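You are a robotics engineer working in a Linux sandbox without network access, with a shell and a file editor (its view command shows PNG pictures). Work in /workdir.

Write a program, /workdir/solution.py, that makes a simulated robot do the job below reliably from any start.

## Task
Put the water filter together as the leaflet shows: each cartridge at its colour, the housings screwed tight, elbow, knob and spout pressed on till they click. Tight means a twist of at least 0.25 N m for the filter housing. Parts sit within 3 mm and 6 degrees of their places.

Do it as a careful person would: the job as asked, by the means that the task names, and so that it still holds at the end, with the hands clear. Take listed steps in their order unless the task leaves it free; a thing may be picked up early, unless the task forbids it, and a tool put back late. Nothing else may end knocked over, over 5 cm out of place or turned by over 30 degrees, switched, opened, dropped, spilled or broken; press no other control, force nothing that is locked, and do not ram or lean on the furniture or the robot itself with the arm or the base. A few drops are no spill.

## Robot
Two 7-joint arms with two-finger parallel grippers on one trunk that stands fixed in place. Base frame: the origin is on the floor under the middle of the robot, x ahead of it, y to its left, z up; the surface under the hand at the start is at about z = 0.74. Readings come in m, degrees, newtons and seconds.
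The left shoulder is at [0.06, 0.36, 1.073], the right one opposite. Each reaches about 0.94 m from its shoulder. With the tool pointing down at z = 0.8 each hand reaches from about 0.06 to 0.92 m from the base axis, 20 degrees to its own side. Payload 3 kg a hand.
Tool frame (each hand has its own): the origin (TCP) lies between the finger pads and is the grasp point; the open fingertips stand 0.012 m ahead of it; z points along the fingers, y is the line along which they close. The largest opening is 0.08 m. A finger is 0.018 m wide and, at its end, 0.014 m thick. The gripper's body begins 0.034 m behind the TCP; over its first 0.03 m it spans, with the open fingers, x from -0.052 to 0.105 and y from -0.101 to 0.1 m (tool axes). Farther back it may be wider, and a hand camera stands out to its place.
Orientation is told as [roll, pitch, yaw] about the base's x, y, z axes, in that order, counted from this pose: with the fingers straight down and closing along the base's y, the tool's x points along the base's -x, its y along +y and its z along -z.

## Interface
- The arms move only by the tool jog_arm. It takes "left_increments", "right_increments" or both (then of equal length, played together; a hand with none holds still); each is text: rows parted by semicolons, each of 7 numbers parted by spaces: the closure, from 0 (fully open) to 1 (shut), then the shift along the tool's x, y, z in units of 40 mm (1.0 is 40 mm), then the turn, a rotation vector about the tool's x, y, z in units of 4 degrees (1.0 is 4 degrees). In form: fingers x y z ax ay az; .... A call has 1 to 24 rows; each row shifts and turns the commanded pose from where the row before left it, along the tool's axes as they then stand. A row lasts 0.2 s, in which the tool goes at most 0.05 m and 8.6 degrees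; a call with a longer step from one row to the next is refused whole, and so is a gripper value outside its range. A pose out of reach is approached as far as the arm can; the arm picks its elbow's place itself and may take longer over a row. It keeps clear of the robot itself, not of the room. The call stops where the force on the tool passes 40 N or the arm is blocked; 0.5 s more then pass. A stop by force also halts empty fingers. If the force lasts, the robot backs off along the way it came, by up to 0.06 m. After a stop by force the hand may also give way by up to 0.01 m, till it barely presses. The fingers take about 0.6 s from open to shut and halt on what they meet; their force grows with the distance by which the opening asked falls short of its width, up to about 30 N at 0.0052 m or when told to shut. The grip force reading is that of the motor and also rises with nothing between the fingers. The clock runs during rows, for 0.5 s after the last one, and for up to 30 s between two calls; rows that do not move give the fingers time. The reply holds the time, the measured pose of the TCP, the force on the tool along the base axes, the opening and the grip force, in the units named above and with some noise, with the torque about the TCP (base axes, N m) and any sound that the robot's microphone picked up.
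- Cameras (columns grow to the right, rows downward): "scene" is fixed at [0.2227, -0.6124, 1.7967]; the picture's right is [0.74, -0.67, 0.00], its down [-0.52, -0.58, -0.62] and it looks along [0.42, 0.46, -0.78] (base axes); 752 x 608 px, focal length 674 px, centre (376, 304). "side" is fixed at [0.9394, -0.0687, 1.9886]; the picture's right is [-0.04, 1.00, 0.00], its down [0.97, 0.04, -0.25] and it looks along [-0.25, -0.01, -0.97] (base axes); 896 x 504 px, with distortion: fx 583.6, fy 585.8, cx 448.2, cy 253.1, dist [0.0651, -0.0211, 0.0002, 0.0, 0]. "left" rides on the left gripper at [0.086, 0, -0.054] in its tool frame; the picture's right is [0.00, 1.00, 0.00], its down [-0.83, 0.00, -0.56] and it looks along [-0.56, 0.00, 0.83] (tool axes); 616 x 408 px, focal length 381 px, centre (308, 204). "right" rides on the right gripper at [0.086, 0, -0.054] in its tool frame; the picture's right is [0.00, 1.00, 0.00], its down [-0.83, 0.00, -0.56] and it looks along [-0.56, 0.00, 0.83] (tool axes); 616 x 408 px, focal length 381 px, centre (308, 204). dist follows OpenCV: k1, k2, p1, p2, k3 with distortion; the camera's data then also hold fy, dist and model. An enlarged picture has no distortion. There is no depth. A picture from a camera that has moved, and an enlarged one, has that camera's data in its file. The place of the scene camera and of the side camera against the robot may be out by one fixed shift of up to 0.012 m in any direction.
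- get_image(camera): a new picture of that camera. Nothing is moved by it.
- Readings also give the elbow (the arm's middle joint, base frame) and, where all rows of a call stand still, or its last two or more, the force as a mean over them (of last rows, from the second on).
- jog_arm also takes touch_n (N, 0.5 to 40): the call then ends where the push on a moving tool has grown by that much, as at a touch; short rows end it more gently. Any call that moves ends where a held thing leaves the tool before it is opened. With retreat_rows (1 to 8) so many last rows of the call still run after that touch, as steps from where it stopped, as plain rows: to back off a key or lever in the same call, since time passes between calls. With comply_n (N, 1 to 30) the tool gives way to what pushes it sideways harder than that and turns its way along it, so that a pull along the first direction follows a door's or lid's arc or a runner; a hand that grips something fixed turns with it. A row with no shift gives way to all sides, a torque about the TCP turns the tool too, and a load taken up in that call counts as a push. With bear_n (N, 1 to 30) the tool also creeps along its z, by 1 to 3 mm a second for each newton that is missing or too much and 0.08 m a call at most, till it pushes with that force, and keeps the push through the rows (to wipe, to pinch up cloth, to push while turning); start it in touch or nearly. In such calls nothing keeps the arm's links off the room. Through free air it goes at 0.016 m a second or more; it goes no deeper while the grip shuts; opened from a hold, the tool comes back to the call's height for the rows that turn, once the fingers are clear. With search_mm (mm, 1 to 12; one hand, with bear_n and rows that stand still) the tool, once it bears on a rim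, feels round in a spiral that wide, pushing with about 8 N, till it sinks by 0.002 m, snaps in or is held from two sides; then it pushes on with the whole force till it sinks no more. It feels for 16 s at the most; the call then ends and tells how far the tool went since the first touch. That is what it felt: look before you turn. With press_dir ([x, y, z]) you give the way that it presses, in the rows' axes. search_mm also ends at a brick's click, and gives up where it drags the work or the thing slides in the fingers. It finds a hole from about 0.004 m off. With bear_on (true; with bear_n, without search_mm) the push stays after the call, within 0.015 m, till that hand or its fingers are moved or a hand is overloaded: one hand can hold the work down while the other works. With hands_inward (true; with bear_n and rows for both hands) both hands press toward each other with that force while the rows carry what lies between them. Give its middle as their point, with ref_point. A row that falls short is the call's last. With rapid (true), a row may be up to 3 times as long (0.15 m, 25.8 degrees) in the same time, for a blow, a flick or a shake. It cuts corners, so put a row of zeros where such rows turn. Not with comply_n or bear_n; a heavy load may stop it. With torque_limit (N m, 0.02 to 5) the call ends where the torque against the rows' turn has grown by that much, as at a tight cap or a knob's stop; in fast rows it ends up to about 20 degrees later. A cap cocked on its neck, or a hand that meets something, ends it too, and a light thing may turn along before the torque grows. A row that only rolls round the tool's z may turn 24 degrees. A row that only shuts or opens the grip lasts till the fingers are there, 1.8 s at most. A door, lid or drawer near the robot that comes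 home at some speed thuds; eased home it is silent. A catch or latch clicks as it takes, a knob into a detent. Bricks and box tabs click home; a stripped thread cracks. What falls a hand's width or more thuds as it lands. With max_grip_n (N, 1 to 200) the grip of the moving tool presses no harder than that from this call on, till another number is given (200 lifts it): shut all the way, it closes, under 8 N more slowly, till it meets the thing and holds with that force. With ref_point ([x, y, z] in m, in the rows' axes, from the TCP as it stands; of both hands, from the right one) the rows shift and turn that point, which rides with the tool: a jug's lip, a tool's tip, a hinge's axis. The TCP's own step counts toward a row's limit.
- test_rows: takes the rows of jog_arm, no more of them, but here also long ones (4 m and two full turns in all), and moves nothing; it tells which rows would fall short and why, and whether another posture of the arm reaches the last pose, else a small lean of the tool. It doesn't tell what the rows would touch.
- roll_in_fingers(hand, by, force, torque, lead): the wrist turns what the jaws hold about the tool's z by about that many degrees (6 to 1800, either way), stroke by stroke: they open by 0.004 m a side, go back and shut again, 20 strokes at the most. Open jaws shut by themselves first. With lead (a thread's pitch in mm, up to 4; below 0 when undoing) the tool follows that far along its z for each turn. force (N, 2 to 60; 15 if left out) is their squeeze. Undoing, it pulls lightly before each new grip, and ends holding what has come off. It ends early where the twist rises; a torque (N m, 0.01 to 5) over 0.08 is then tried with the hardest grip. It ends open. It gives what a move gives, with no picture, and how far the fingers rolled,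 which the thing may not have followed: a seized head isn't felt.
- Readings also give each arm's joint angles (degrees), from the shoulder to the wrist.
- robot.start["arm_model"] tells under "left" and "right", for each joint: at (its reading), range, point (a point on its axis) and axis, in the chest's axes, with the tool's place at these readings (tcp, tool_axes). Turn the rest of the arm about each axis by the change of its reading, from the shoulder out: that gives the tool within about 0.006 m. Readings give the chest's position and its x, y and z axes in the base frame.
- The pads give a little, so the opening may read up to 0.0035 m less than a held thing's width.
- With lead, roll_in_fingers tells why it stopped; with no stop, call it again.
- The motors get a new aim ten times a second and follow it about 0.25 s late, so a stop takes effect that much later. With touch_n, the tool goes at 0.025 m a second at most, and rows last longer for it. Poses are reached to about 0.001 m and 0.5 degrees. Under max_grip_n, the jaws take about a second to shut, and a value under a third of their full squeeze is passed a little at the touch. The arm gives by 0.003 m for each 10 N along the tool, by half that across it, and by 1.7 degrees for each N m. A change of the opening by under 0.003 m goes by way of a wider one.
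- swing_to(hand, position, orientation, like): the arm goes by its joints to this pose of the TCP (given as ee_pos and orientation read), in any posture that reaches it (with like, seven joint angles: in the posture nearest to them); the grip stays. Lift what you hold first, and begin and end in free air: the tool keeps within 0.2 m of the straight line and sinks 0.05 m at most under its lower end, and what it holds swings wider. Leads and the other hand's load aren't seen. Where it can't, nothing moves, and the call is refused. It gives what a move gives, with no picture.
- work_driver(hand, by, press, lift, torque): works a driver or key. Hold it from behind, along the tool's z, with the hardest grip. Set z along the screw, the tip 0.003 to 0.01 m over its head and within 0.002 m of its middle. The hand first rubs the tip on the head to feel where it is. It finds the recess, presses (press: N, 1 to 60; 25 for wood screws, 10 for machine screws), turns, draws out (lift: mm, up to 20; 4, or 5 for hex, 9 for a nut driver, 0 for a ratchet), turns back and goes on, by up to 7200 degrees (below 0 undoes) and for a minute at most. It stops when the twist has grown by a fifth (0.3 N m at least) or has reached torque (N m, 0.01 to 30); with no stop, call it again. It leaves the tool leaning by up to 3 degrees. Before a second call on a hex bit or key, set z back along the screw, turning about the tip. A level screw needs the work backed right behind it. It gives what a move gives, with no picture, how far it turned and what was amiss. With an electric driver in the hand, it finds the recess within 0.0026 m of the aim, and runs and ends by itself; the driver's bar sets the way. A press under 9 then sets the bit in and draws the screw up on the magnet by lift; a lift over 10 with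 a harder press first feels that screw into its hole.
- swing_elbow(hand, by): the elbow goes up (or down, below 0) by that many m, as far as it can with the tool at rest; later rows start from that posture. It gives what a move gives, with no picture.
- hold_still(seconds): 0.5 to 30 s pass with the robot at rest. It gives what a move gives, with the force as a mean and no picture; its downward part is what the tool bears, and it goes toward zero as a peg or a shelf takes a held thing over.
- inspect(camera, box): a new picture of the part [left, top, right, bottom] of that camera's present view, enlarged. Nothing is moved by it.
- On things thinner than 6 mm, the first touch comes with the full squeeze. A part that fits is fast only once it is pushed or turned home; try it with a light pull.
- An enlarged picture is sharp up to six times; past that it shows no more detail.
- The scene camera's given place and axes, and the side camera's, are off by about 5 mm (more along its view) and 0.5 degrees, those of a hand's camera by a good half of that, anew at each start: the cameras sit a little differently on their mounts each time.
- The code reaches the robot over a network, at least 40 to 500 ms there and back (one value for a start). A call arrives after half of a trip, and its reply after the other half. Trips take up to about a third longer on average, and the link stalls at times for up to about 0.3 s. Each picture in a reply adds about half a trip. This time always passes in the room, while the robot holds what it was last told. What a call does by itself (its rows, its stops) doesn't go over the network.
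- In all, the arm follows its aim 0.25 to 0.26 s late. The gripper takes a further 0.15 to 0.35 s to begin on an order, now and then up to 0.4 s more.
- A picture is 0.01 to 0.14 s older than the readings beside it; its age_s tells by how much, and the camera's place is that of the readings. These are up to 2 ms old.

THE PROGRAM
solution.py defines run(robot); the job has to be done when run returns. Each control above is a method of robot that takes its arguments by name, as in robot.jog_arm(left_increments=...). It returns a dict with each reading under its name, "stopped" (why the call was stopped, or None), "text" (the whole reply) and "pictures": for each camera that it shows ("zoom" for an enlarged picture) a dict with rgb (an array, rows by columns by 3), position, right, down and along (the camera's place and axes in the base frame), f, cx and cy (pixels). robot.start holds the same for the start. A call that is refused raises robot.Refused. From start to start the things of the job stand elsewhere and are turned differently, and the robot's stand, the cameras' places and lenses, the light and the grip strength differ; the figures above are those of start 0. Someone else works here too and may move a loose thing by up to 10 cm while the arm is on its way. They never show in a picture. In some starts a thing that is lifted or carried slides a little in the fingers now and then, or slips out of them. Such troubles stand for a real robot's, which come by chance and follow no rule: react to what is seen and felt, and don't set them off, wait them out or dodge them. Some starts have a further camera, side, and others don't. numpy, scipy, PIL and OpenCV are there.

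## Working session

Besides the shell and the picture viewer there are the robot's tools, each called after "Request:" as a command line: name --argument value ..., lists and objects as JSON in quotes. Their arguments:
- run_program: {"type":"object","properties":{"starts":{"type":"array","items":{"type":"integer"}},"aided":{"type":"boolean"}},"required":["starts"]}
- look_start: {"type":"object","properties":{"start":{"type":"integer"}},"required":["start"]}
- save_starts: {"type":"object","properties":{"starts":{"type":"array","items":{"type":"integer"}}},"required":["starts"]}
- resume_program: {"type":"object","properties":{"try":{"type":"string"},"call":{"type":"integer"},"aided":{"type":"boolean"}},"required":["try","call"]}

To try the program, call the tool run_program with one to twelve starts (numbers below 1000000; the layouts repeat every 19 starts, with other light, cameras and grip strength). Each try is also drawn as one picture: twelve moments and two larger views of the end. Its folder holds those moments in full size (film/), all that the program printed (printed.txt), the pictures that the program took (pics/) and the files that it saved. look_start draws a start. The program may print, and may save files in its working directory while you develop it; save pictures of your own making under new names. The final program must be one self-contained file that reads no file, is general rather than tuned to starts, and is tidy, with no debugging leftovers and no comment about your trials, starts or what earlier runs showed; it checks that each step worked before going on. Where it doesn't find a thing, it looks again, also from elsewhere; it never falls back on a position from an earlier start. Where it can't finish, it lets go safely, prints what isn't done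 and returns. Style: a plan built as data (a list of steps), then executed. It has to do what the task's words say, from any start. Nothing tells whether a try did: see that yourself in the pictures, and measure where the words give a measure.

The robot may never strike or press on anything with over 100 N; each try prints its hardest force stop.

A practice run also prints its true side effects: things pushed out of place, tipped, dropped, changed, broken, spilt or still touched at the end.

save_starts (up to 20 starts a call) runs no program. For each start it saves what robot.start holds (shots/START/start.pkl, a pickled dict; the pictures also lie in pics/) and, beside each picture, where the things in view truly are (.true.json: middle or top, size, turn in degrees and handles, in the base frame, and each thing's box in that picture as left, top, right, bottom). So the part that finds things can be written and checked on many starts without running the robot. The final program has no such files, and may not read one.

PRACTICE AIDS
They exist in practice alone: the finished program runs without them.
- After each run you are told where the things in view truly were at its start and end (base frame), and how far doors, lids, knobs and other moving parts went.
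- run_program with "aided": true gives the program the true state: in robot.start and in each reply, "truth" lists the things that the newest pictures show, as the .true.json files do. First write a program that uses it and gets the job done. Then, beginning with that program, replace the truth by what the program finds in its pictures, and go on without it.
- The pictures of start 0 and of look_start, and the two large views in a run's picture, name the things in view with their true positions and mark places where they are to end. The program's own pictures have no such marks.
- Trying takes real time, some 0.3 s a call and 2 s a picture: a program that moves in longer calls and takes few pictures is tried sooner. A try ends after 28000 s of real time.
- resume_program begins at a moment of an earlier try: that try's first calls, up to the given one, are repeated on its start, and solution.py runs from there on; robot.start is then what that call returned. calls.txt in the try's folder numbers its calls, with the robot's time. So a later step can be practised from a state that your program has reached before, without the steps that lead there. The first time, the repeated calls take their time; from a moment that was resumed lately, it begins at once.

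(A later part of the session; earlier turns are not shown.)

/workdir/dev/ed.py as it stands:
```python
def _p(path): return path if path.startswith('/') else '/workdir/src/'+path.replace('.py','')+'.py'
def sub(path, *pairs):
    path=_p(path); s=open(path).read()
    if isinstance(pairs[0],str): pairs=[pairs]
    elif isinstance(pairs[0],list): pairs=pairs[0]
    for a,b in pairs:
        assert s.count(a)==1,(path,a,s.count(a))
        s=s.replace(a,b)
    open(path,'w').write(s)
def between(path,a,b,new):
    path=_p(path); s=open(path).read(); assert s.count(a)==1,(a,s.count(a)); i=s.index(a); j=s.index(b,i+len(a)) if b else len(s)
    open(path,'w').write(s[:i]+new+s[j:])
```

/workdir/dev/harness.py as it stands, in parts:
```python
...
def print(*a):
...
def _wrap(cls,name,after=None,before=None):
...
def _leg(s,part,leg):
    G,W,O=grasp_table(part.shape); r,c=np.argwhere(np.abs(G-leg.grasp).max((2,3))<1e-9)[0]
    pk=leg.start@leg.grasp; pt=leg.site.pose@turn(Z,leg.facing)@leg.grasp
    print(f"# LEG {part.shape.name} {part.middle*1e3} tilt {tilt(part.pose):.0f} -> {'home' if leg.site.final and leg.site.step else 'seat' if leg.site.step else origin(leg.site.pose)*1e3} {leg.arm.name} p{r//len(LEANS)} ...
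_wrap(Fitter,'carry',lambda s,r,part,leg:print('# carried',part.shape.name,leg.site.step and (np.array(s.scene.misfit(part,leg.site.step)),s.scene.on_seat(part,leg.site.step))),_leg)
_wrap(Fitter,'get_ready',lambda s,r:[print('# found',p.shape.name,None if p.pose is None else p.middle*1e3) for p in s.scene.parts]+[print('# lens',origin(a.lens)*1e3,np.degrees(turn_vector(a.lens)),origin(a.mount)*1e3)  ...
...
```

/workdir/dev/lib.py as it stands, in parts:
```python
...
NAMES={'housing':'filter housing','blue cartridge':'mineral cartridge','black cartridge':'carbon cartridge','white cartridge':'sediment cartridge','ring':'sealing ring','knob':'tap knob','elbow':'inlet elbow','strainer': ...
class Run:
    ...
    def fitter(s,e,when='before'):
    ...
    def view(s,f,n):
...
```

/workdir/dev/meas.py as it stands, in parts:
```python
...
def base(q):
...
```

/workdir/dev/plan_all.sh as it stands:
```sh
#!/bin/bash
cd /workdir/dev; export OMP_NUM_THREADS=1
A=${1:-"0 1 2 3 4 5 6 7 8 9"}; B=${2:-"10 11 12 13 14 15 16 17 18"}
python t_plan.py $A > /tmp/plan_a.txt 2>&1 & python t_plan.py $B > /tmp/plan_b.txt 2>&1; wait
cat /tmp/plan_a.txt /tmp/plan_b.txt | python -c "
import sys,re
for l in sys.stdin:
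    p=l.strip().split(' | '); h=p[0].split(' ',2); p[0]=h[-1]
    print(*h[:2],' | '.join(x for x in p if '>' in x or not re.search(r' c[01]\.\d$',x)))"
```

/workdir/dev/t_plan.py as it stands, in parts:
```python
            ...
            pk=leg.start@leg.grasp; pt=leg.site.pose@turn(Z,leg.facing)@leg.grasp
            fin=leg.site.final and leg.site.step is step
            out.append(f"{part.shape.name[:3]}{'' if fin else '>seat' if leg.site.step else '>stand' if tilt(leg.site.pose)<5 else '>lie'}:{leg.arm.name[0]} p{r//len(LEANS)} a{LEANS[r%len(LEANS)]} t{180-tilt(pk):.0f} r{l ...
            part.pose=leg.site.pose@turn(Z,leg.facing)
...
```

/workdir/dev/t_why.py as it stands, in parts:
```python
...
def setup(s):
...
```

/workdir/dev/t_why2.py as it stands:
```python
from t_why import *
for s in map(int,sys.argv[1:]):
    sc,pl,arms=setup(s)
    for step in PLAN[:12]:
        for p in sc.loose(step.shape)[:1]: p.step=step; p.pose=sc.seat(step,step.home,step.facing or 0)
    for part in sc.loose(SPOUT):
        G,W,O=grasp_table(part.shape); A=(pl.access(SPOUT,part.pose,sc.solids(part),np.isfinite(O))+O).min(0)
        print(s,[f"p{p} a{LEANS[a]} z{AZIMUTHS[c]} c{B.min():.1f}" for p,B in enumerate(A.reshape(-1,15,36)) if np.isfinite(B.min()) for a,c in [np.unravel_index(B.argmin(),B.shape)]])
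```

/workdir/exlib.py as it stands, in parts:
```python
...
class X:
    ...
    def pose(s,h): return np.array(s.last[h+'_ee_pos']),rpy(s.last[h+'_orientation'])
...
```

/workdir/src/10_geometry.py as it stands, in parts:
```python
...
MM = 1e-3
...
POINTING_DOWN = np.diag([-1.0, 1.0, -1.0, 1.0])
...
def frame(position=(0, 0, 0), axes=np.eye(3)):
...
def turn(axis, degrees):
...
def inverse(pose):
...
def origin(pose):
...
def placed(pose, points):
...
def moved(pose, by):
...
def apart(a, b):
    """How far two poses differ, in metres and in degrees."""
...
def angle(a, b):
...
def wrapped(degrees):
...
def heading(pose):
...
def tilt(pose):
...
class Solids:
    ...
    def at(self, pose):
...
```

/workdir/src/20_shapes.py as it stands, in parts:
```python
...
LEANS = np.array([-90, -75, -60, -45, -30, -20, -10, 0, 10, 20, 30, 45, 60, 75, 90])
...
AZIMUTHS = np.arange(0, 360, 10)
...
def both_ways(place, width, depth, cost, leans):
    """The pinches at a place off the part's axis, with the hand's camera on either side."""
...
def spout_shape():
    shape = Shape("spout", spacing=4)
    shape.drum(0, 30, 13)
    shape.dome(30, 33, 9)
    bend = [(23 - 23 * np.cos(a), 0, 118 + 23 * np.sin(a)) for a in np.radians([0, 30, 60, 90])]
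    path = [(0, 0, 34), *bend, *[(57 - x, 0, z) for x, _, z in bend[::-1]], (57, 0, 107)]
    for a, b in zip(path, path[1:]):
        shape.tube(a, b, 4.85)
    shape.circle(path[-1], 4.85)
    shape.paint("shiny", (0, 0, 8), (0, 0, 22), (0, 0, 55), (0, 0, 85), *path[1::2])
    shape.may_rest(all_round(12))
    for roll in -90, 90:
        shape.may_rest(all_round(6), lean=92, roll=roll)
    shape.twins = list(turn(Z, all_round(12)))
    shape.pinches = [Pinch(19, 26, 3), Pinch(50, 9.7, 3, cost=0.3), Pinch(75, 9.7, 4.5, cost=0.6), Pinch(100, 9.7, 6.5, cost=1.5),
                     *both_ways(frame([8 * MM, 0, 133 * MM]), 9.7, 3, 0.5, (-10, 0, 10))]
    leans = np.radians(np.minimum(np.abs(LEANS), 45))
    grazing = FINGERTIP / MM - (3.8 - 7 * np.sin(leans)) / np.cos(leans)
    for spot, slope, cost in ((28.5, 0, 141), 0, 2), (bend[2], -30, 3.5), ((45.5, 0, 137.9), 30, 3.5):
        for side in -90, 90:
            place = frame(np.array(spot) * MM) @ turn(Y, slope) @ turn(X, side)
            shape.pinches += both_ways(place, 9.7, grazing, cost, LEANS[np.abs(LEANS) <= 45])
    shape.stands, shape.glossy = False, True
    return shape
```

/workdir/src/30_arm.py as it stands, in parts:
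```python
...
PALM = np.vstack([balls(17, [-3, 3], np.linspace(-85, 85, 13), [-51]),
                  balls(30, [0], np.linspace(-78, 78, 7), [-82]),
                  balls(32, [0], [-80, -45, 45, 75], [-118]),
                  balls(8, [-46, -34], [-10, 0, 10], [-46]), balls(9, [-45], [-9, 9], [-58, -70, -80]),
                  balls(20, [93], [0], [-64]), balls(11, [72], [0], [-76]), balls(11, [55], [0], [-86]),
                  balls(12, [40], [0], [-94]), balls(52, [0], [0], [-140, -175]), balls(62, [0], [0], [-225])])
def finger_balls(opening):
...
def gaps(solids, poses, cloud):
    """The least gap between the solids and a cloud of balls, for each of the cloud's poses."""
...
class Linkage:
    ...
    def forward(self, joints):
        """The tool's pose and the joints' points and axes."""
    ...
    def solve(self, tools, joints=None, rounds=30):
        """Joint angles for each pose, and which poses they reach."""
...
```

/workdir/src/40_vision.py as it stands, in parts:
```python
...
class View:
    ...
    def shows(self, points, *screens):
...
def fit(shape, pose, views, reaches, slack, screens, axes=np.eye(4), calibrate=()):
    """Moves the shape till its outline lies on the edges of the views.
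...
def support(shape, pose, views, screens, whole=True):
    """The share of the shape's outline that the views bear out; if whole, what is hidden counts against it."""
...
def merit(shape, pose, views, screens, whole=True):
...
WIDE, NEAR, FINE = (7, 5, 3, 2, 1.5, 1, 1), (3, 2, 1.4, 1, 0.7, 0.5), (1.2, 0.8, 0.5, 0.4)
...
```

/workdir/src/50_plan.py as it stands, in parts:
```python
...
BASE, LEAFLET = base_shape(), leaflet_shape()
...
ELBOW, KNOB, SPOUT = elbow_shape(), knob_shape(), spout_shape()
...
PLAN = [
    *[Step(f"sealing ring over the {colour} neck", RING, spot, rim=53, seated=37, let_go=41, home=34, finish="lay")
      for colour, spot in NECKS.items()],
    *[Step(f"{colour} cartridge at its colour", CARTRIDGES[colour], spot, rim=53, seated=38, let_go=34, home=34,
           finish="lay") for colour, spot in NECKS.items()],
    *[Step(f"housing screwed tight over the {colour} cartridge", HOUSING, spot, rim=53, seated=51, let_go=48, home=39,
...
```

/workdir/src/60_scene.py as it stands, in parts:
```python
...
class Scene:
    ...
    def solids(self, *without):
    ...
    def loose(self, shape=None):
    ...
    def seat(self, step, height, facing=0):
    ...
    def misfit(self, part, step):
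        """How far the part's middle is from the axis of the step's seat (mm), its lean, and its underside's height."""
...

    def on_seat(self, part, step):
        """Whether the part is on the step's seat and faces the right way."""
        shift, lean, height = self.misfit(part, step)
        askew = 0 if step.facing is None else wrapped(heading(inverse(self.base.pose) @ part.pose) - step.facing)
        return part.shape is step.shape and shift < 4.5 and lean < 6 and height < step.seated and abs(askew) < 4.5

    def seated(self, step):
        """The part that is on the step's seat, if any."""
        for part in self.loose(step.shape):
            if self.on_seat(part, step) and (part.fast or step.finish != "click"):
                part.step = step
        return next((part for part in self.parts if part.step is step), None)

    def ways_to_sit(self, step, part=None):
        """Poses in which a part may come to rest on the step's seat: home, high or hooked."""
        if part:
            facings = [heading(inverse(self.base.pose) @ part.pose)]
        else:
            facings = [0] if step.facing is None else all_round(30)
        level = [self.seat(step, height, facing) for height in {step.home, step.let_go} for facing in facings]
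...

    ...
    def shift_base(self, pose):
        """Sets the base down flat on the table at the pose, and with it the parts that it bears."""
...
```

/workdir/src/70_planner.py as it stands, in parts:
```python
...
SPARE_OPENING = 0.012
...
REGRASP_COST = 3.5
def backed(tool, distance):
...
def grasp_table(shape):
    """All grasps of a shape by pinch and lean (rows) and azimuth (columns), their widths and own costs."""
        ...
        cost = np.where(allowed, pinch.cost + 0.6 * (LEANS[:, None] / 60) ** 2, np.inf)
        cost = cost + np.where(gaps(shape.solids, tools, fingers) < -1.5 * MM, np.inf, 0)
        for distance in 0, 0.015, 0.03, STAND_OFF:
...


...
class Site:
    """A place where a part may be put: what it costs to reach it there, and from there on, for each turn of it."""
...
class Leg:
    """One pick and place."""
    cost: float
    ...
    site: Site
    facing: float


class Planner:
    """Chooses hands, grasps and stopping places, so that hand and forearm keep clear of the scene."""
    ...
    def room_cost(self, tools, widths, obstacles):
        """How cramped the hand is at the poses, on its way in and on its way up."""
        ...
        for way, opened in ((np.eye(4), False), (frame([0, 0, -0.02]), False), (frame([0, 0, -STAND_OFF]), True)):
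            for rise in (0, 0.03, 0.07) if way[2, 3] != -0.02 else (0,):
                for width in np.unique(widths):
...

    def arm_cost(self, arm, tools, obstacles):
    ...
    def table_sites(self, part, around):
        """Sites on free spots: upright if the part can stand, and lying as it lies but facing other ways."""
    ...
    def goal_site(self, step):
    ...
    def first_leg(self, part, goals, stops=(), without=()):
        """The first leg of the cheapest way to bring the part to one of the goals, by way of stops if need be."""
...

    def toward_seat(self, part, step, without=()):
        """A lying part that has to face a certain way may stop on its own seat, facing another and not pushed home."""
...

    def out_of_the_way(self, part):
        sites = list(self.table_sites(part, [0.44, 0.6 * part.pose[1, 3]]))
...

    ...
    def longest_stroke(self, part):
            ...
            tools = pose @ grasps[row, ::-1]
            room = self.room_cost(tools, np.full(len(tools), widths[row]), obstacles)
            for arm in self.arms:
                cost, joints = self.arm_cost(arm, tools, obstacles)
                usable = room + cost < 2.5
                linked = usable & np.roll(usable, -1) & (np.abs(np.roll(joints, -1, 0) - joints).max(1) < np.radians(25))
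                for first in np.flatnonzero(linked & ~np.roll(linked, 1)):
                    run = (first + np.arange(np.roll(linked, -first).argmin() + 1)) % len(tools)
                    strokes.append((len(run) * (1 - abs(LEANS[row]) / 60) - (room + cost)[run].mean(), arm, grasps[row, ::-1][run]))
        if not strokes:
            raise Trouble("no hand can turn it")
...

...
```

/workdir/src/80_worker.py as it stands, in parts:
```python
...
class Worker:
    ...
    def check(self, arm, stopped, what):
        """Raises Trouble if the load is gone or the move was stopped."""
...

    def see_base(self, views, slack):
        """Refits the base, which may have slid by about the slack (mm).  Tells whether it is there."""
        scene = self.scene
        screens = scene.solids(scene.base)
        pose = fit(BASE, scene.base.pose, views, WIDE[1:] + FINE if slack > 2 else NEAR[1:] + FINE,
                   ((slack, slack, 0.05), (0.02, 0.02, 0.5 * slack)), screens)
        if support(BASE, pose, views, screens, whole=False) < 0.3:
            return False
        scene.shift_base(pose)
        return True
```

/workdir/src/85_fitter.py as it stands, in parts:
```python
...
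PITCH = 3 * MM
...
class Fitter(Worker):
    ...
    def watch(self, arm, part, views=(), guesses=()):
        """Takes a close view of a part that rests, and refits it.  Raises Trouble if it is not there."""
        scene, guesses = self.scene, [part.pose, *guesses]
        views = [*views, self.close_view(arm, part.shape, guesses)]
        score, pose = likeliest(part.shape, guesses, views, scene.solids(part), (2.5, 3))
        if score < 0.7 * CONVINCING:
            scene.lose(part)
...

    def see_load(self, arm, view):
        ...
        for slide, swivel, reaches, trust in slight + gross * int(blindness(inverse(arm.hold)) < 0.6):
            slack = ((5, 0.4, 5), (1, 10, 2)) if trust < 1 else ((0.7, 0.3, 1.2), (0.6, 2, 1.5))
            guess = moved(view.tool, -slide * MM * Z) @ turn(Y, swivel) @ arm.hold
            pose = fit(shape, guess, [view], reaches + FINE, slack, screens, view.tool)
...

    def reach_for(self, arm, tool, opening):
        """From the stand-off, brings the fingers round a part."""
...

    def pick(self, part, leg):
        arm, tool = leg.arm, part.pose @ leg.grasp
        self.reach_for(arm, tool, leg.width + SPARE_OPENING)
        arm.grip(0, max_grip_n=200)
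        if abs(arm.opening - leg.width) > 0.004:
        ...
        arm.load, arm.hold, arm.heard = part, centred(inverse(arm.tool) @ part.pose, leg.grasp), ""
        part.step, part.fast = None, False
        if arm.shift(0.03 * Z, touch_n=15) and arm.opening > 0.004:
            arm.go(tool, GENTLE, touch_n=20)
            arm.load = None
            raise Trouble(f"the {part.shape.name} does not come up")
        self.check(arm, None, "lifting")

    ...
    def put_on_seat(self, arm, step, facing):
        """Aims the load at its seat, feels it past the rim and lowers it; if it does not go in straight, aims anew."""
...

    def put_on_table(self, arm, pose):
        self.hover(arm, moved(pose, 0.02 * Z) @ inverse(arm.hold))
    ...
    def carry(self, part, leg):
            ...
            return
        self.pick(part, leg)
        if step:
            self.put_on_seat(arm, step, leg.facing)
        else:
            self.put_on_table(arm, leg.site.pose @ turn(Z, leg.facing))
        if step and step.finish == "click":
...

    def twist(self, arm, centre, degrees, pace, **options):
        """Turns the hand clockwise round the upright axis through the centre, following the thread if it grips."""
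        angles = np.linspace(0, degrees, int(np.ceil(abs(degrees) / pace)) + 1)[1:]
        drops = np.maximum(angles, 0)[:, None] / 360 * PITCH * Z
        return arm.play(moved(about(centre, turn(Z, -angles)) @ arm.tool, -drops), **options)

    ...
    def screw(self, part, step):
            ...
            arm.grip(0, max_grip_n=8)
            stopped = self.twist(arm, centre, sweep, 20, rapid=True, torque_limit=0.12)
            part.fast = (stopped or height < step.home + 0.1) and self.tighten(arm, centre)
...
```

```bash
cd /workdir/dev; cat > t_why3.py <<'E'
from t_why import *
s=int(sys.argv[1]); sc,pl,arms=setup(s)
for step in PLAN[:12]:
    for p in sc.loose(step.shape)[:1]: p.step=step; p.pose=sc.seat(step,step.home,step.facing or 0)
part=sc.loose(SPOUT)[0]; G,W,O=grasp_table(SPOUT); ob=sc.solids(part)
print('hook',placed(part.pose,[0.0285,0,0.141])*1e3,'table',sc.table,'leaflet',origin(sc.leaflet.pose)*1e3)
things={'table':sc.room,'leaf':LEAFLET.solids.at(sc.leaflet.pose),'board':sc.boards[-1].shape.solids.at(sc.boards[-1].pose)}
for r,c in zip(*np.nonzero(np.isfinite(O))):
    t=part.pose@G[r,c]
    if r//15<6 or t[2,2]>0 or not arms[1].linkage.solve(t[None])[1][0]: continue
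    print(f'p{r//15} a{LEANS[r%15]}',' '.join(f"{k} {gaps(o,t,finger_balls(.0217))*1e3:.1f}/{gaps(o,backed(t,.045),finger_balls(.08))*1e3:.0f}/{gaps(o,t,PALM)*1e3:.0f}/{gaps(o,moved(t,.07*Z),PALM)*1e3:.0f}" for k,o in things.items()),pl.room_cost(t[None],np.array([.0097]),ob),pl.arm_cost(arms[1],t[None],ob)[0])
E
OMP_NUM_THREADS=1 python t_why3.py 0;OMP_NUM_THREADS=1 python t_why3.py 2; OMP_NUM_THREADS=1 python t_top.py 0 2 16 1 10 5
```

```text
hook [ 937.3 -249.4  751. ] table 0.7411051067381177 leaflet [940.4 -22.8 742.4]
hook [765.5 -91.1 754.9] table 0.7400641982523455 leaflet [849.1 136.9 742.6]
p6 a-45 table 10.6/42/15/38 leaf 64.4/92/38/38 board -2.2/34/8/38 [inf] [2.2]
p6 a-30 table 10.9/49/33/38 leaf 61.5/88/38/38 board -5.1/42/25/38 [inf] [1.2]
p6 a-20 table 11.0/53/38/38 leaf 60.1/82/38/38 board -6.4/39/31/38 [inf] [1.]
p6 a-10 table 10.9/55/38/38 leaf 59.2/75/38/38 board -7.2/37/29/38 [inf] [0.9]
p6 a0 table 10.8/56/38/38 leaf 58.7/68/38/38 board -7.4/35/27/38 [inf] [0.9]
p7 a-10 table 11.1/55/38/38 leaf 57.7/61/38/38 board -7.9/35/27/38 [inf] [0.2]
p7 a0 table 10.8/56/38/38 leaf 58.7/68/38/38 board -7.4/35/27/38 [inf] [0.]
p7 a10 table 10.9/55/38/38 leaf 59.2/75/38/38 board -7.2/37/29/38 [inf] [0.]
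p7 a20 table 11.0/53/31/38 leaf 60.1/82/38/38 board -6.4/39/24/38 [inf] [0.1]
p7 a30 table 10.9/49/12/38 leaf 61.5/88/38/38 board -5.1/42/4/38 [inf] [0.3]
p7 a45 table 10.6/42/-18/38 leaf 64.4/92/38/38 board -2.2/34/-23/38 [inf] [0.9]
```

View /workdir/view/top.png

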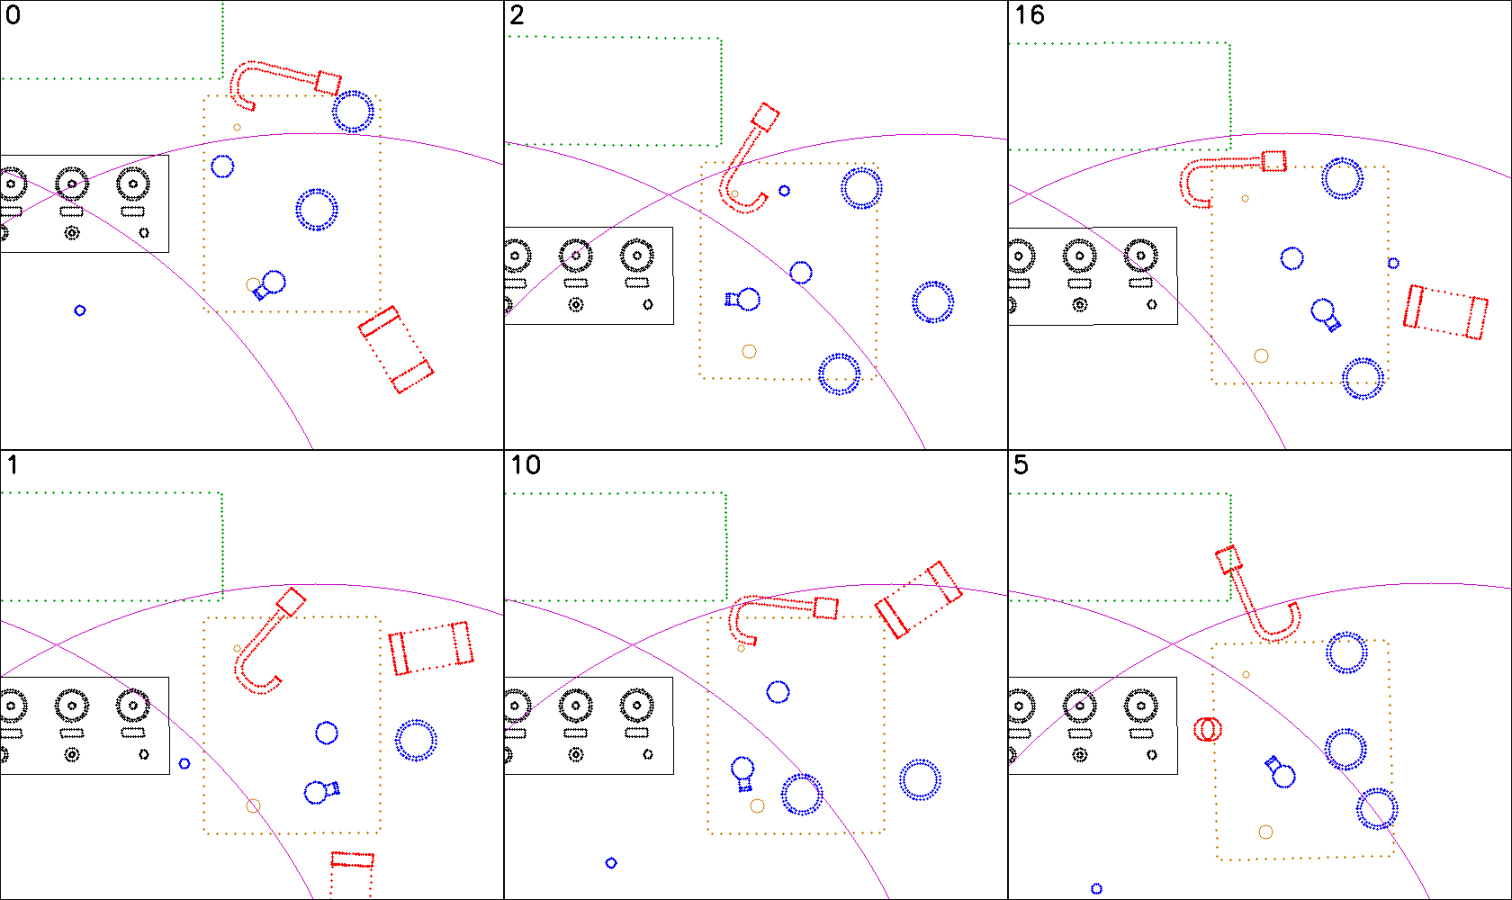

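```bash
cd /workdir/dev; OMP_NUM_THREADS=1 python - <<'E'
from t_why import *
sc,pl,arms=setup(0); part=sc.loose(SPOUT)[0]; G,W,O=grasp_table(SPOUT); L=arms[1].linkage
print(np.degrees(L.limits).T)
for r,c in zip(*np.nonzero(np.isfinite(O))):
    t=part.pose@G[r,c]
    if r//15<6 or t[2,2]>0: continue
    j,ok=L.solve(t[None],rounds=80); p=L.forward(j)[0][0]
    print(r//15,LEANS[r%15],origin(t)*1e3,np.round(t[:3,2],2).tolist(),ok,np.degrees(j[0]),apart(p,t))
for lean in 0,10,20,30,45,60:
  o=[]
  for roll in 0,90,180:
    xs=np.arange(.8,1.1,.005); T=frame(np.column_stack([xs,0*xs-.36,0*xs+.75]))@turn(Y,-lean)@turn(Z,roll)@POINTING_DOWN
    ok=L.solve(T)[1]; o.append(round(xs[ok].max()-.06,3) if ok.any() else None)
  print(lean,o)
E
```

```text
[[-156.  -94. -156.   44. -156.  -25. -199.]
 [ 156.   94.  156.  166.  156.  171.  109.]]
6 -45 [ 928.7 -246.8  761.2] [0.63, -0.19, -0.75] [False] [  12.8   82.2  -11.5   44.   -27.    20.2 -129.4] (np.float64(0.006078705032077096), np.float64(0.5340422905283131))
6 -30 [ 932.4 -247.7  761.5] [0.42, -0.15, -0.89] [False] [  14.    83.6  -14.    44.    -1.    37.9 -150.7] (np.float64(0.09184735963983202), np.float64(7.688105477287428))
6 -20 [ 934.5 -248.3  761.1] [0.26, -0.11, -0.96] [False] [  11.4   84.    -8.6   44.    -0.7   51.3 -154.6] (np.float64(0.15755878826086814), np.float64(13.101064498566277))
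6 -10 [ 936.4 -248.7  760.3] [0.1, -0.07, -0.99] [False] [   9.3   84.9   -4.4   44.    -0.4   65.  -157. ] (np.float64(0.2232669287734833), np.float64(18.818385830074817))
6 0 [ 937.9 -249.2  759.2] [-0.07, -0.03, -1.0] [False] [   7.6   86.2   -0.8   44.    -0.2   79.4 -158.4] (np.float64(0.28855271897963725), np.float64(25.301001532409995))
6 10 [ 939.5 -249.5  760.1] [-0.24, 0.02, -0.97] [False] [   6.2   87.8    2.5   44.    -0.1   95.4 -159.1] (np.float64(0.3549992680391239), np.float64(33.663225724076156))
6 20 [ 941.5 -250.   760.7] [-0.4, 0.06, -0.92] [False] [   5.1   90.7    5.9   44.    -0.   115.8 -159.1] (np.float64(0.42913378267021146), np.float64(47.438717716077015))
6 30 [ 943.6 -250.5  760.7] [-0.55, 0.1, -0.83] [False] [   5.3   94.     8.    44.     1.4  148.7 -157.8] (np.float64(0.48774243516109805), np.float64(74.35837364748886))
6 45 [ 947.3 -251.5  760. ] [-0.73, 0.15, -0.66] [False] [  20.3   94.   -20.1   44.    -4.4  171.  -196.4] (np.float64(0.47424957904471204), np.float64(80.3562642578261))
7 -45 [ 947.3 -251.5  760. ] [-0.73, 0.15, -0.66] [False] [ 20.3  94.  -20.1  44.   -4.4 171.  -16.4] (np.float64(0.4742495790446851), np.float64(80.35626425777836))
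7 -30 [ 943.6 -250.5  760.7] [-0.55, 0.1, -0.83] [False] [  5.3  94.    8.   44.    1.4 148.7  22.2] (np.float64(0.48774243516115046), np.float64(74.35837364775138))
7 -20 [ 941.5 -250.   760.7] [-0.4, 0.06, -0.92] [False] [  5.1  90.7   5.9  44.   -0.  115.8  20.9] (np.float64(0.4291337826707298), np.float64(47.43871771619792))
7 -10 [ 939.5 -249.5  760.1] [-0.24, 0.02, -0.97] [False] [ 6.2 87.8  2.5 44.  -0.1 95.4 20.9] (np.float64(0.3549992680391252), np.float64(33.66322572403978))
7 0 [ 937.9 -249.2  759.2] [-0.07, -0.03, -1.0] [False] [ 7.6 86.2 -0.8 44.  -0.2 79.4 21.6] (np.float64(0.28855271897964063), np.float64(25.301001532384863))
7 10 [ 936.4 -248.7  760.3] [0.1, -0.07, -0.99] [False] [ 9.3 84.9 -4.4 44.  -0.4 65.  23. ] (np.float64(0.22326692877348475), np.float64(18.81838583007485))
7 20 [ 934.5 -248.3  761.1] [0.26, -0.11, -0.96] [False] [11.4 84.  -8.6 44.  -0.7 51.3 25.4] (np.float64(0.15755878826087816), np.float64(13.101064498566947))
7 30 [ 932.4 -247.7  761.5] [0.42, -0.15, -0.89] [False] [ 14.   83.6 -14.   44.   -1.   37.9  29.3] (np.float64(0.09184735963988383), np.float64(7.688105477298878))
7 45 [ 928.7 -246.8  761.2] [0.63, -0.19, -0.75] [False] [ 12.8  82.2 -11.5  44.  -27.   20.2  50.6] (np.float64(0.006078705032073784), np.float64(0.5340422905280189))
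0 [np.float64(0.79), np.float64(0.79), np.float64(0.79)]
10 [np.float64(0.82), np.float64(0.82), np.float64(0.82)]
20 [np.float64(0.845), np.float64(0.845), np.float64(0.845)]
30 [np.float64(0.865), np.float64(0.865), np.float64(0.865)]
45 [np.float64(0.875), np.float64(0.875), np.float64(0.875)]
60 [np.float64(0.87), np.float64(0.87), np.float64(0.87)]
```

```bash
cd /workdir/dev; python - <<'E'
from ed import *
sub('20_shapes',[
('''    for spot, slope, cost in ((28.5, 0, 141), 0, 2), (bend[2], -30, 3.5), ((45.5, 0, 137.9), 30, 3.5):
        for side in -90, 90:
            place = frame(np.array(spot) * MM) @ turn(Y, slope) @ turn(X, side)
            shape.pinches += both_ways(place, 9.7, grazing, cost, LEANS[np.abs(LEANS) <= 45])
''','''    for x, z, slope, cost in (12, 137, -30, 3), (28.5, 141, 0, 2), (45, 137, 30, 2), (53, 129, 60, 3):
        for side in -90, 90:
            place = frame([x * MM, 0, z * MM]) @ turn(Y, slope) @ turn(X, side)
            shape.pinches += both_ways(place, 10.5, grazing, cost, LEANS[np.abs(LEANS) <= 45])
''')])
sub('70_planner',[("fingers) < -1.5 * MM","fingers) < -2 * MM"),
("for rise in (0, 0.03, 0.07) if way[2, 3] != -0.02 else (0,):","for rise in (MM, 0.03, 0.07) if way[2, 3] != -0.02 else (MM,):")])
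E
OMP_NUM_THREADS=1 python t_why2.py 0 1 2 4 5 6 10 16;  OMP_NUM_THREADS=1 python t_why3.py 0
```

```text
0 []
1 ['p6 a10 z0 c3.3', 'p7 a-10 z0 c3.1', 'p10 a-20 z0 c2.7', 'p11 a-10 z0 c2.1', 'p14 a-10 z0 c2.3', 'p15 a-10 z0 c2.2', 'p18 a10 z0 c3.4', 'p19 a-10 z0 c3.4']
2 ['p3 a75 z270 c3.4', 'p14 a-30 z0 c2.7', 'p15 a20 z0 c2.7', 'p18 a-30 z0 c3.5', 'p19 a20 z0 c3.6']
4 ['p2 a75 z260 c2.6', 'p3 a75 z260 c3.0', 'p6 a-20 z0 c3.3', 'p7 a20 z0 c3.3', 'p10 a-10 z0 c2.8', 'p11 a10 z0 c2.4', 'p14 a-30 z0 c2.7', 'p15 a10 z0 c2.2', 'p18 a-10 z0 c3.2', 'p19 a10 z0 c3.1']
5 ['p3 a-75 z90 c2.8', 'p18 a10 z0 c3.5', 'p19 a-10 z0 c3.5']
6 ['p2 a75 z270 c2.2', 'p3 a75 z270 c3.1', 'p6 a10 z0 c3.6', 'p7 a-10 z0 c3.6', 'p10 a10 z0 c2.6', 'p11 a-10 z0 c2.6', 'p14 a10 z0 c2.2', 'p15 a-10 z0 c2.8', 'p18 a20 z0 c3.3', 'p19 a-30 z0 c3.4']
10 ['p10 a-30 z0 c2.5', 'p11 a20 z0 c2.2', 'p14 a-20 z0 c2.8', 'p15 a10 z0 c2.0']
16 ['p0 a-90 z90 c2.3', 'p11 a-10 z0 c3.4', 'p18 a-30 z0 c4.3', 'p19 a30 z0 c4.5']
hook [ 937.3 -249.4  751. ] table 0.7411051067381177 leaflet [940.4 -22.8 742.4]
p18 a-45 table 8.9/42/20/38 leaf 34.4/80/38/38 board -4.6/20/12/38 [inf] [0.5]
p19 a45 table 8.9/42/-9/38 leaf 34.4/80/38/38 board -4.6/20/-17/38 [inf] [0.4]
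```

```bash
cd /workdir/dev; python - <<'E'
from ed import *
between('60_scene','''    def on_seat(self, part, step):''','''    def seated(self, step):''','''    def facing(self, part):
        return heading(inverse(self.base.pose) @ part.pose)

    def perched(self, part, step):
        """Whether the part is upright on the step's seat, past its rim."""
        shift, lean, height = self.misfit(part, step)
        return part.shape is step.shape and shift < 4.5 and lean < 6 and height < step.seated

    def on_seat(self, part, step):
        """Whether the part is on the step's seat and faces the right way."""
        return self.perched(part, step) and (step.facing is None or abs(wrapped(self.facing(part) - step.facing)) < 4)

''')
sub('60_scene','''            facings = [heading(inverse(self.base.pose) @ part.pose)]''','''            facings = [self.facing(part)]''')
sub('70_planner',[('''    """One pick and place."""''','''    """One pick and place or, with a sweep (degrees), one swivel on the seat."""'''),
('''    facing: float

''','''    facing: float
    sweep: float = None

''')])
between('70_planner','''    def toward_seat(self''','''    def out_of_the_way''','''    def ring_costs(self, arm, tools, widths, obstacles):
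        """For poses that follow each other (first axis): each one's cost, and whether the joints flow on to the next."""
        flat, shape = tools.reshape(-1, 4, 4), tools.shape[:-2]
        costs, joints = self.arm_cost(arm, flat, obstacles)
        costs += self.room_cost(flat, np.broadcast_to(widths, shape).ravel(), obstacles)
        joints = joints.reshape(shape + (7,))
        return costs.reshape(shape), np.abs(np.roll(joints, -1, 0) - joints).max(-1) < np.radians(28)

    def swivel_leg(self, part, step):
        """The leg that turns a perched part on its seat, the short way or the long, till it faces as it should."""
        scene, legs = self.scene, []
        grasps, widths, own = grasp_table(part.shape)
        rows, columns = np.nonzero(np.isfinite(own) & (angle(grasps[..., :3, 2], -Z) < 25))
        now = scene.facing(part)
        short = 0 if step.facing is None else wrapped(step.facing - now)
        for sweep in [short] + [short - 360 * np.sign(short)] * (abs(short) > 60):
            poses = scene.seat(step, step.home + 3, now + np.linspace(0, sweep, int(abs(sweep) / 18) + 2))
            if gaps(scene.solids(part, scene.base), poses, part.shape.skin).min() > 0:
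                for arm in self.arms:
                    costs, flows = self.ring_costs(arm, poses[:, None] @ grasps[rows, columns], widths[rows], scene.solids(part))
                    costs = np.where(flows[:-1].all(0), costs.max(0) + own[rows, columns] + abs(sweep) / 360, np.inf)
                    row, column = rows[costs.argmin()], columns[costs.argmin()]
                    legs.append(Leg(costs.min(), arm, poses[0], grasps[row, column], widths[row], self.goal_site(step),
                                    now + sweep, sweep))
        return min((leg for leg in legs if leg.cost < 6), key=lambda leg: leg.cost, default=None)

    def toward_seat(self, part, step, without=()):
        """A part that has to face a certain way may be perched on its seat facing another, to be swivelled later."""
        scene, goals = self.scene, [self.goal_site(step)]
        if step.finish == "click" and scene.perched(part, step):
            leg = self.swivel_leg(part, step)
            if leg:
                return leg
        elif step.facing is not None:
            perch = replace(step, let_go=step.home + 7, finish="lay")
            room = gaps(scene.solids(part, scene.base), scene.seat(step, step.home, AZIMUTHS), part.shape.skin)
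            goals.append(Site(scene.seat(perch, perch.let_go), np.where(room > 0.012, REGRASP_COST, np.inf), perch, True))
        return self.first_leg(part, goals, self.table_sites(part, [0.52, 0.4 * part.pose[1, 3]]), without)

''')
between('70_planner','''            room = self.room_cost(tools, np.full(len(tools), widths[row]), obstacles)
            for arm in self.arms:
                cost, joints''','''        if not strokes:''','''            for arm in self.arms:
                costs, flows = self.ring_costs(arm, tools, widths[row], obstacles)
                linked = flows & (np.maximum(costs, np.roll(costs, -1)) < 2.5)
                for first in np.flatnonzero(linked & ~np.roll(linked, 1)):
                    run = (first + np.arange(np.roll(linked, -first).argmin() + 1)) % len(tools)
                    strokes.append((len(run) * (1 - abs(LEANS[row]) / 60) - costs[run].mean(), arm, grasps[row, ::-1][run]))
''')
between('80_worker','''    def see_base(self''',None,'''    def see_base(self, views, slack):
        """Refits the base, which may have slid by about the slack (mm).  Tells whether it is there, for all one sees."""
        scene = self.scene
        screens = scene.solids(scene.base)
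        if sum(view.shows(placed(scene.base.pose, BASE.edges[:, :3]), screens).sum() for view in views) < 25:
            return True
        pose = fit(BASE, scene.base.pose, views, WIDE[1:] + FINE if slack > 2 else NEAR[1:] + FINE,
                   ((slack, slack, 0.05), (0.02, 0.02, 0.5 * slack)), screens)
        if support(BASE, pose, views, screens, whole=False) < 0.3:
            return False
        scene.shift_base(pose)
        return True
''')
sub('85_fitter',[
('''        scene, guesses = self.scene, [part.pose, *guesses]
''','''        scene, guesses = self.scene, [part.pose, *guesses]
        if part.shape.glossy and tilt(part.pose) < 20:
            guesses += list(part.pose @ turn(Z, [-10, -6, -3, 3, 6, 10]))
'''),
('''            slack = ((5, 0.4, 5), (1, 10, 2)) if trust < 1 else ((0.7, 0.3, 1.2), (0.6, 2, 1.5))
''','''            if swivel and shape.glossy and trust == 1:
                continue
            slack = ((5, 0.4, 5), (1, 10, 2)) if trust < 1 else ((0.7, 0.3, 1.2), (0.6, 0.6 if shape.glossy else 2, 1.5))
'''),
('''    def pick(self, part, leg):
        arm, tool = leg.arm, part.pose @ leg.grasp
        self.reach_for(arm, tool, leg.width + SPARE_OPENING)
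''','''    def take_hold(self, part, leg):
        arm = leg.arm
        self.reach_for(arm, part.pose @ leg.grasp, leg.width + SPARE_OPENING)
'''),
('''        part.step, part.fast = None, False
        if arm.shift''','''        part.step, part.fast = None, False

    def pick(self, part, leg):
        arm, tool = leg.arm, part.pose @ leg.grasp
        self.take_hold(part, leg)
        if arm.shift'''),
('''    def put_on_table(self, arm, pose):''','''    def swivel(self, part, leg):
        """Takes hold of a perched part, raises it clear of the catch, and turns it till it faces as it should."""
        arm, step, scene = leg.arm, leg.site.step, self.scene
        height, facing = scene.misfit(part, step)[2], scene.facing(part)
        part.pose = scene.seat(step, height, facing)
        self.take_hold(part, leg)
        self.check(arm, arm.shift((step.home + 8 - height) * MM * Z), "raising")
        sweep = leg.sweep + wrapped(leg.facing - facing - leg.sweep)
        self.check(arm, self.twist(arm, origin(part.pose), -sweep, 8, rest=1), "swivelling")

    def put_on_table(self, arm, pose):'''),
('''        self.pick(part, leg)
        if step:
            self.put_on_seat(arm, step, leg.facing)
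        else:
''','''        if leg.sweep is not None:
            self.swivel(part, leg)
        elif step:
            self.pick(part, leg)
            self.put_on_seat(arm, step, leg.facing)
        else:
            self.pick(part, leg)
'''),
('''    def twist(self, arm, centre, degrees, pace, **options):
        """Turns the hand clockwise round the upright axis through the centre, following the thread if it grips."""
        angles = np.linspace(0, degrees, int(np.ceil(abs(degrees) / pace)) + 1)[1:]
        drops = np.maximum(angles, 0)[:, None] / 360 * PITCH * Z
''','''    def twist(self, arm, centre, degrees, pace, pitch=0, **options):
        """Turns the hand clockwise round the upright axis through the centre, sinking by the pitch for each turn."""
        angles = np.linspace(0, degrees, int(abs(degrees) / pace) + 2)[1:]
        drops = angles[:, None] / 360 * pitch * Z
'''),
("sweep, 20, rapid=True, torque_limit=0.12)","sweep, 20.5, PITCH, rapid=True, torque_limit=0.12)"),
])
sub('/workdir/dev/harness.py','''c{leg.cost:.1f}")
_wrap(Fitter,'carry\'''','''c{leg.cost:.1f} f{leg.facing:.0f} sw{leg.sweep}")
_wrap(Fitter,'carry\'''')
sub('/workdir/dev/t_plan.py',[("fin=leg.site.final and leg.site.step is step","fin=leg.site.final and leg.site.step is step; sw='' if leg.sweep is None else f'~{leg.sweep:.0f}'"),("{part.shape.name[:3]}{''","{part.shape.name[:3]}{sw}{''")])
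E
sed -i "s/if '>' in x or/if '>' in x or '~' in x or/" plan_all.sh; time ./plan_all.sh
```

```text
0 6s hou:r p0 a30 t60 r-149/100 c4.0 | spout:FAIL
Traceback (most recent call last):
File "/workdir/dev/t_plan.py", line 9, in <module>
mv=pl.next_move(step) mv=pl.next_move(step)
File "/workdir/src/70_planner.py", line 268, in next_move
legs += [(part, leg) for leg in [self.toward_seat(part, step)] if leg]
~~~~~~~~~~~~~~~~^^^^^^^^^^^^ ~~~~~~~~~~~~~~~~^^^^^^^^^^^^
File "/workdir/src/70_planner.py", line 242, in toward_seat
leg = self.swivel_leg(part, step)
File "/workdir/src/70_planner.py", line 227, in swivel_leg
for sweep in [short] + [short - 360 * np.sign(short)] * (abs(short) > 60):
~~~~~~~~~~~~~~~~~~~~~~~~~~~~~~~^~~~~~~~~~~~~~~~~~~ ~~~~~~~~~~~~~~~~~~~~~~~~~~~~~~~^~~~~~~~~~~~~~~~~~~
TypeError: can't multiply sequence by non-int of type 'numpy.bool'
Traceback (most recent call last):
File "/workdir/dev/t_plan.py", line 9, in <module>
mv=pl.next_move(step) mv=pl.next_move(step)
File "/workdir/src/70_planner.py", line 268, in next_move
legs += [(part, leg) for leg in [self.toward_seat(part, step)] if leg]
~~~~~~~~~~~~~~~~^^^^^^^^^^^^ ~~~~~~~~~~~~~~~~^^^^^^^^^^^^
File "/workdir/src/70_planner.py", line 242, in toward_seat
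leg = self.swivel_leg(part, step)
File "/workdir/src/70_planner.py", line 227, in swivel_leg
for sweep in [short] + [short - 360 * np.sign(short)] * (abs(short) > 60):
~~~~~~~~~~~~~~~~~~~~~~~~~~~~~~~^~~~~~~~~~~~~~~~~~~ ~~~~~~~~~~~~~~~~~~~~~~~~~~~~~~~^~~~~~~~~~~~~~~~~~~
TypeError: can't multiply sequence by non-int of type 'numpy.bool'
real	0m25.288s
user	0m46.554s
sys	0m0.961s
```

```bash
cd /workdir/dev; sed -i 's/for sweep in \[short\] + \[short - 360 \* np.sign(short)\] \* (abs(short) > 60):/for sweep in [short] if abs(short) < 60 else [short, short - 360 * np.sign(short)]:/' ../src/70_planner.py; time ./plan_all.sh; cat > t_head.py <<'E'
from lib import *
for r in sys.argv[1:]:
    R=Run(r)
    for e in R.events:
        if e['kind']!='watch': continue
        n=e['after']['n']; e['before']['room']=([],e['before']['room'][1]); f=R.fitter(e); part=f.scene.parts[e['part']]
        if part.shape is not SPOUT or tilt(part.pose)>20: continue
        v=R.view(f,n); m=max(i for i in range(n-8,n) if R.tape[i-1-R.off][0]=='inspect'); v0=R.view(f,m)
        f.look=lambda *a:v; h0=heading(part.pose); t0=time.time()
        try: f.watch(v.arm,part,[v0],guesses=f.scene.ways_to_sit(PLAN[12],part) if f.scene.misfit(part,PLAN[12])[0]<9 else [])
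        except Trouble as t: print(n,t); continue
        t=[t for t in e['truth'] if t['name']==NAMES['spout']][0]
        print(r,n,np.array(f.scene.misfit(part,PLAN[12])),round(merit(SPOUT,part.pose,[v],f.scene.solids(part),False),2),'err',(part.middle-t['centre'])*1e3,t['tilt'],f'{h0:.1f}->{heading(part.pose):.1f}',t['yaw'],f'{time.time()-t0:.1f}s')
E
OMP_NUM_THREADS=1 python t_head.py 020_start14 020_start18 020_start3 020_start4 020_start7 020_start8
```

```text
0 10s hou:r p0 a30 t60 r-149/100 c4.0 | spout:FAIL
1 28s whi>stand:l p0 a45 t23 r-85/140 c4.4 | hou>stand:l p0 a45 t46 r-179/130 c6.0 | hou>stand:r p1 a-90 t0 r100/70 c6.4 | spo>seat:r p7 a30 t32 r18/17 c11.3 | spo~20:r p5 a0 t0 r70/90 c0.6
2 18s spo>seat:r p14 a0 t1 r-93/-110 c16.6 | spo~50:r p5 a0 t0 r40/90 c0.6
3 21s blu>stand:l p1 a-75 t15 r-83/-60 c5.4 | hou>stand:r p1 a-90 t20 r130/90 c6.8 | spo>seat:r p0 a-75 t21 r-173/-90 c8.0 | spo~100:r p5 a0 t0 r-10/90 c0.8
4 24s hou>stand:r p1 a-90 t1 r84/90 c6.5 | hou>lie:r p3 a-75 t17 r-54/134 c8.6 | hou:r p0 a30 t60 r135/170 c3.2 | spo>seat:r p7 a30 t26 r-13/17 c9.3 | spo~20:r p5 a0 t0 r70/90 c0.6
5 25s spo>lie:r p3 a-75 t19 r23/-0 c16.4 | spo>seat:r p0 a-75 t15 r-0/-90 c8.7 | spo~90:l p4 a0 t0 r-180/-90 c0.8
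6 24s hou>stand:r p1 a-90 t10 r102/60 c6.3 | spo>seat:r p14 a10 t14 r23/-122 c12.1 | spo~70:r p5 a0 t0 r20/90 c0.7
7 19s bla>stand:l p1 a-75 t15 r-103/-60 c5.4 | elb>lie:r p1 a90 t7 r91/135 c6.0 | hou>lie:r p3 a-75 t17 r-36/134 c8.6 | hou:r p0 a30 t60 r135/150 c3.3 | str>stand:l p0 a0 t0 r160/180 c6.7 | elb:l p1 a-75 t15 r-45/-170 c5.3 | spo>seat:r p7 a30 t32 r58/17 c10.8 | spo~20:r p5 a0 t0 r70/90 c0.6
8 22s white cartridge:FAIL | elb>lie:r p1 a90 t13 r51/-135 c16.5 | elb>stand:l p0 a-60 t34 r40/-110 c9.0
9 19s hou:l p0 a30 t61 r175/-160 c4.2 | hou>stand:r p1 a-75 t18 r76/0 c5.5 | str>stand:r p0 a-20 t20 r120/50 c5.9 | kno:r p0 a20 t20 r30/-0 c2.1
10 29s whi>stand:l p1 a-75 t15 r4/-90 c5.9 | bla>stand:l p1 a-75 t15 r-95/-50 c5.5 | hou>stand:r p1 a-75 t25 r127/60 c5.9 | spo>lie:r p15 a20 t14 r23/164 c15.4 | spo>seat:l p7 a30 t25 r106/-53 c8.8 | spo~90:r p5 a0 t0 r0/90 c0.8
11 17s str>stand:r p0 a-30 t30 r-140/30 c2.0 | spo>seat:r p1 a-90 t7 r167/-90 c14.7 | spo~100:r p5 a0 t0 r-10/90 c0.8
12 17s hou>stand:r p1 a-75 t15 r11/40 c6.3 | spo>seat:r p0 a-75 t18 r6/-90 c8.0 | spo~90:r p5 a0 t0 r-0/90 c0.8
13 17s str>stand:l p0 a10 t10 r150/150 c2.3 | hou:l p0 a30 t60 r-169/-170 c3.4 | housing:MISSING | spo>seat:r p0 a-75 t19 r120/-90 c8.2 | spo~90:r p5 a0 t0 r0/90 c0.8
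14 29s bla>stand:l p0 a-75 t16 r-179/-70 c5.2 | hou>lie:r p3 a-75 t17 r-24/134 c8.6 | hou:r p0 a30 t60 r135/160 c3.2 | elbow:FAIL | spo>seat:r p0 a-75 t20 r-170/170 c9.7 | spo~190:r p5 a-10 t10 r-100/90 c1.6
15 13s bla>stand:l p0 a-75 t15 r-174/-30 c5.2 | hou>stand:r p1 a-90 t10 r88/90 c6.4 | spout:MISSING
16 25s hou>stand:r p1 a-90 t0 r79/80 c6.4 | spo>lie:r p0 a-90 t4 r-88/0 c15.7 | spo>seat:l p0 a-75 t15 r-0/-170 c8.4 | spo~170:r p5 a-10 t10 r-80/90 c1.0
17 16s hou>stand:r p1 a-90 t20 r105/100 c7.5 | str:r p1 a-45 t45 r-150/170 c6.9 | spo>seat:r p0 a-75 t19 r174/-90 c8.1 | spo~90:l p4 a0 t0 r-180/-90 c0.8
18 22s bla:l p0 a30 t33 r-69/-120 c2.2 | hou>lie:r p3 a-75 t18 r-73/-136 c8.5 | hou:l p0 a30 t60 r-135/10 c3.1 | elb>lie:r p1 a90 t4 r111/180 c12.2 | elb:r p1 a-75 t16 r-1/-170 c5.6 | spo>seat:r p7 a30 t30 r60/7 c9.8 | spo~30:l p4 a0 t0 r-120/-90 c0.6
020_start14 261 [ 0.7  0.  34. ] 0.63 err [ 0.6 -0.4 -3.9] 0 60.2->63.5 65.0 0.7s
020_start14 267 [ 0.5  0.  34. ] 0.71 err [ 0.5  0.3 -3.9] 0 63.4->64.8 65.0 0.7s
020_start14 293 [ 0.1  0.1 34. ] 0.6 err [-0.3  0.  -1.9] 0 -90.0->-90.2 -91.0 0.7s
020_start18 259 [ 0.5  0.  34. ] 0.62 err [ 0.4  0.9 -3.9] 0 110.3->112.1 114.0 1.2s
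020_start18 265 [ 0.7  0.  34. ] 0.53 err [-1.   0.7 -3.9] 0 112.1->114.0 114.0 0.9s
020_start18 292 [ 0.1  0.  34. ] 0.55 err [-0.1 -0.2 -2. ] 0 -90.0->-90.3 -90.0 0.9s
020_start3 351 [ 1.  0. 34.] 0.54 err [-0.  -0.4 -3.7] 0 110.8->106.1 109.0 0.6s
020_start3 357 [ 0.7  0.  34. ] 0.58 err [-1.1 -1.1 -3.7] 0 106.1->108.8 109.0 0.8s
386 the spout is not where it was
020_start4 266 [ 2.3  0.1 37.1] 0.41 err [-0.9 -1.5 -1.4] 0 -179.9->177.9 171.0 0.6s
020_start4 272 [ 2.6  0.  34. ] 0.63 err [-0.4  1.2 -4.4] 0 177.8->170.6 171.0 0.6s
311 the spout is not where it was
020_start4 460 [ 1.6  0.  34. ] 0.47 err [ 0.8  2.2 -4.4] 0 0.1->2.1 0.0 0.6s
020_start4 465 [ 2.5  0.  34. ] 0.39 err [ 1.   1.1 -4.4] 0 2.2->1.7 0.0 0.8s
020_start8 266 [196.6   0.    8. ] 0.33 err [24.3 21.3 -1.9] 0 -1.7->-8.3 -90.0 0.8s
020_start8 278 [196.4   0.1   8. ] 0.41 err [23.6 19.7 -2. ] 0 -4.4->-11.3 -90.0 0.6s
020_start8 290 [197.1   0.    8. ] 0.28 err [24.8 25.8 -1.9] 3 -5.5->-1.3 -90.0 0.6s
real	3m28.908s
user	6m23.965s
sys	0m3.945s
```

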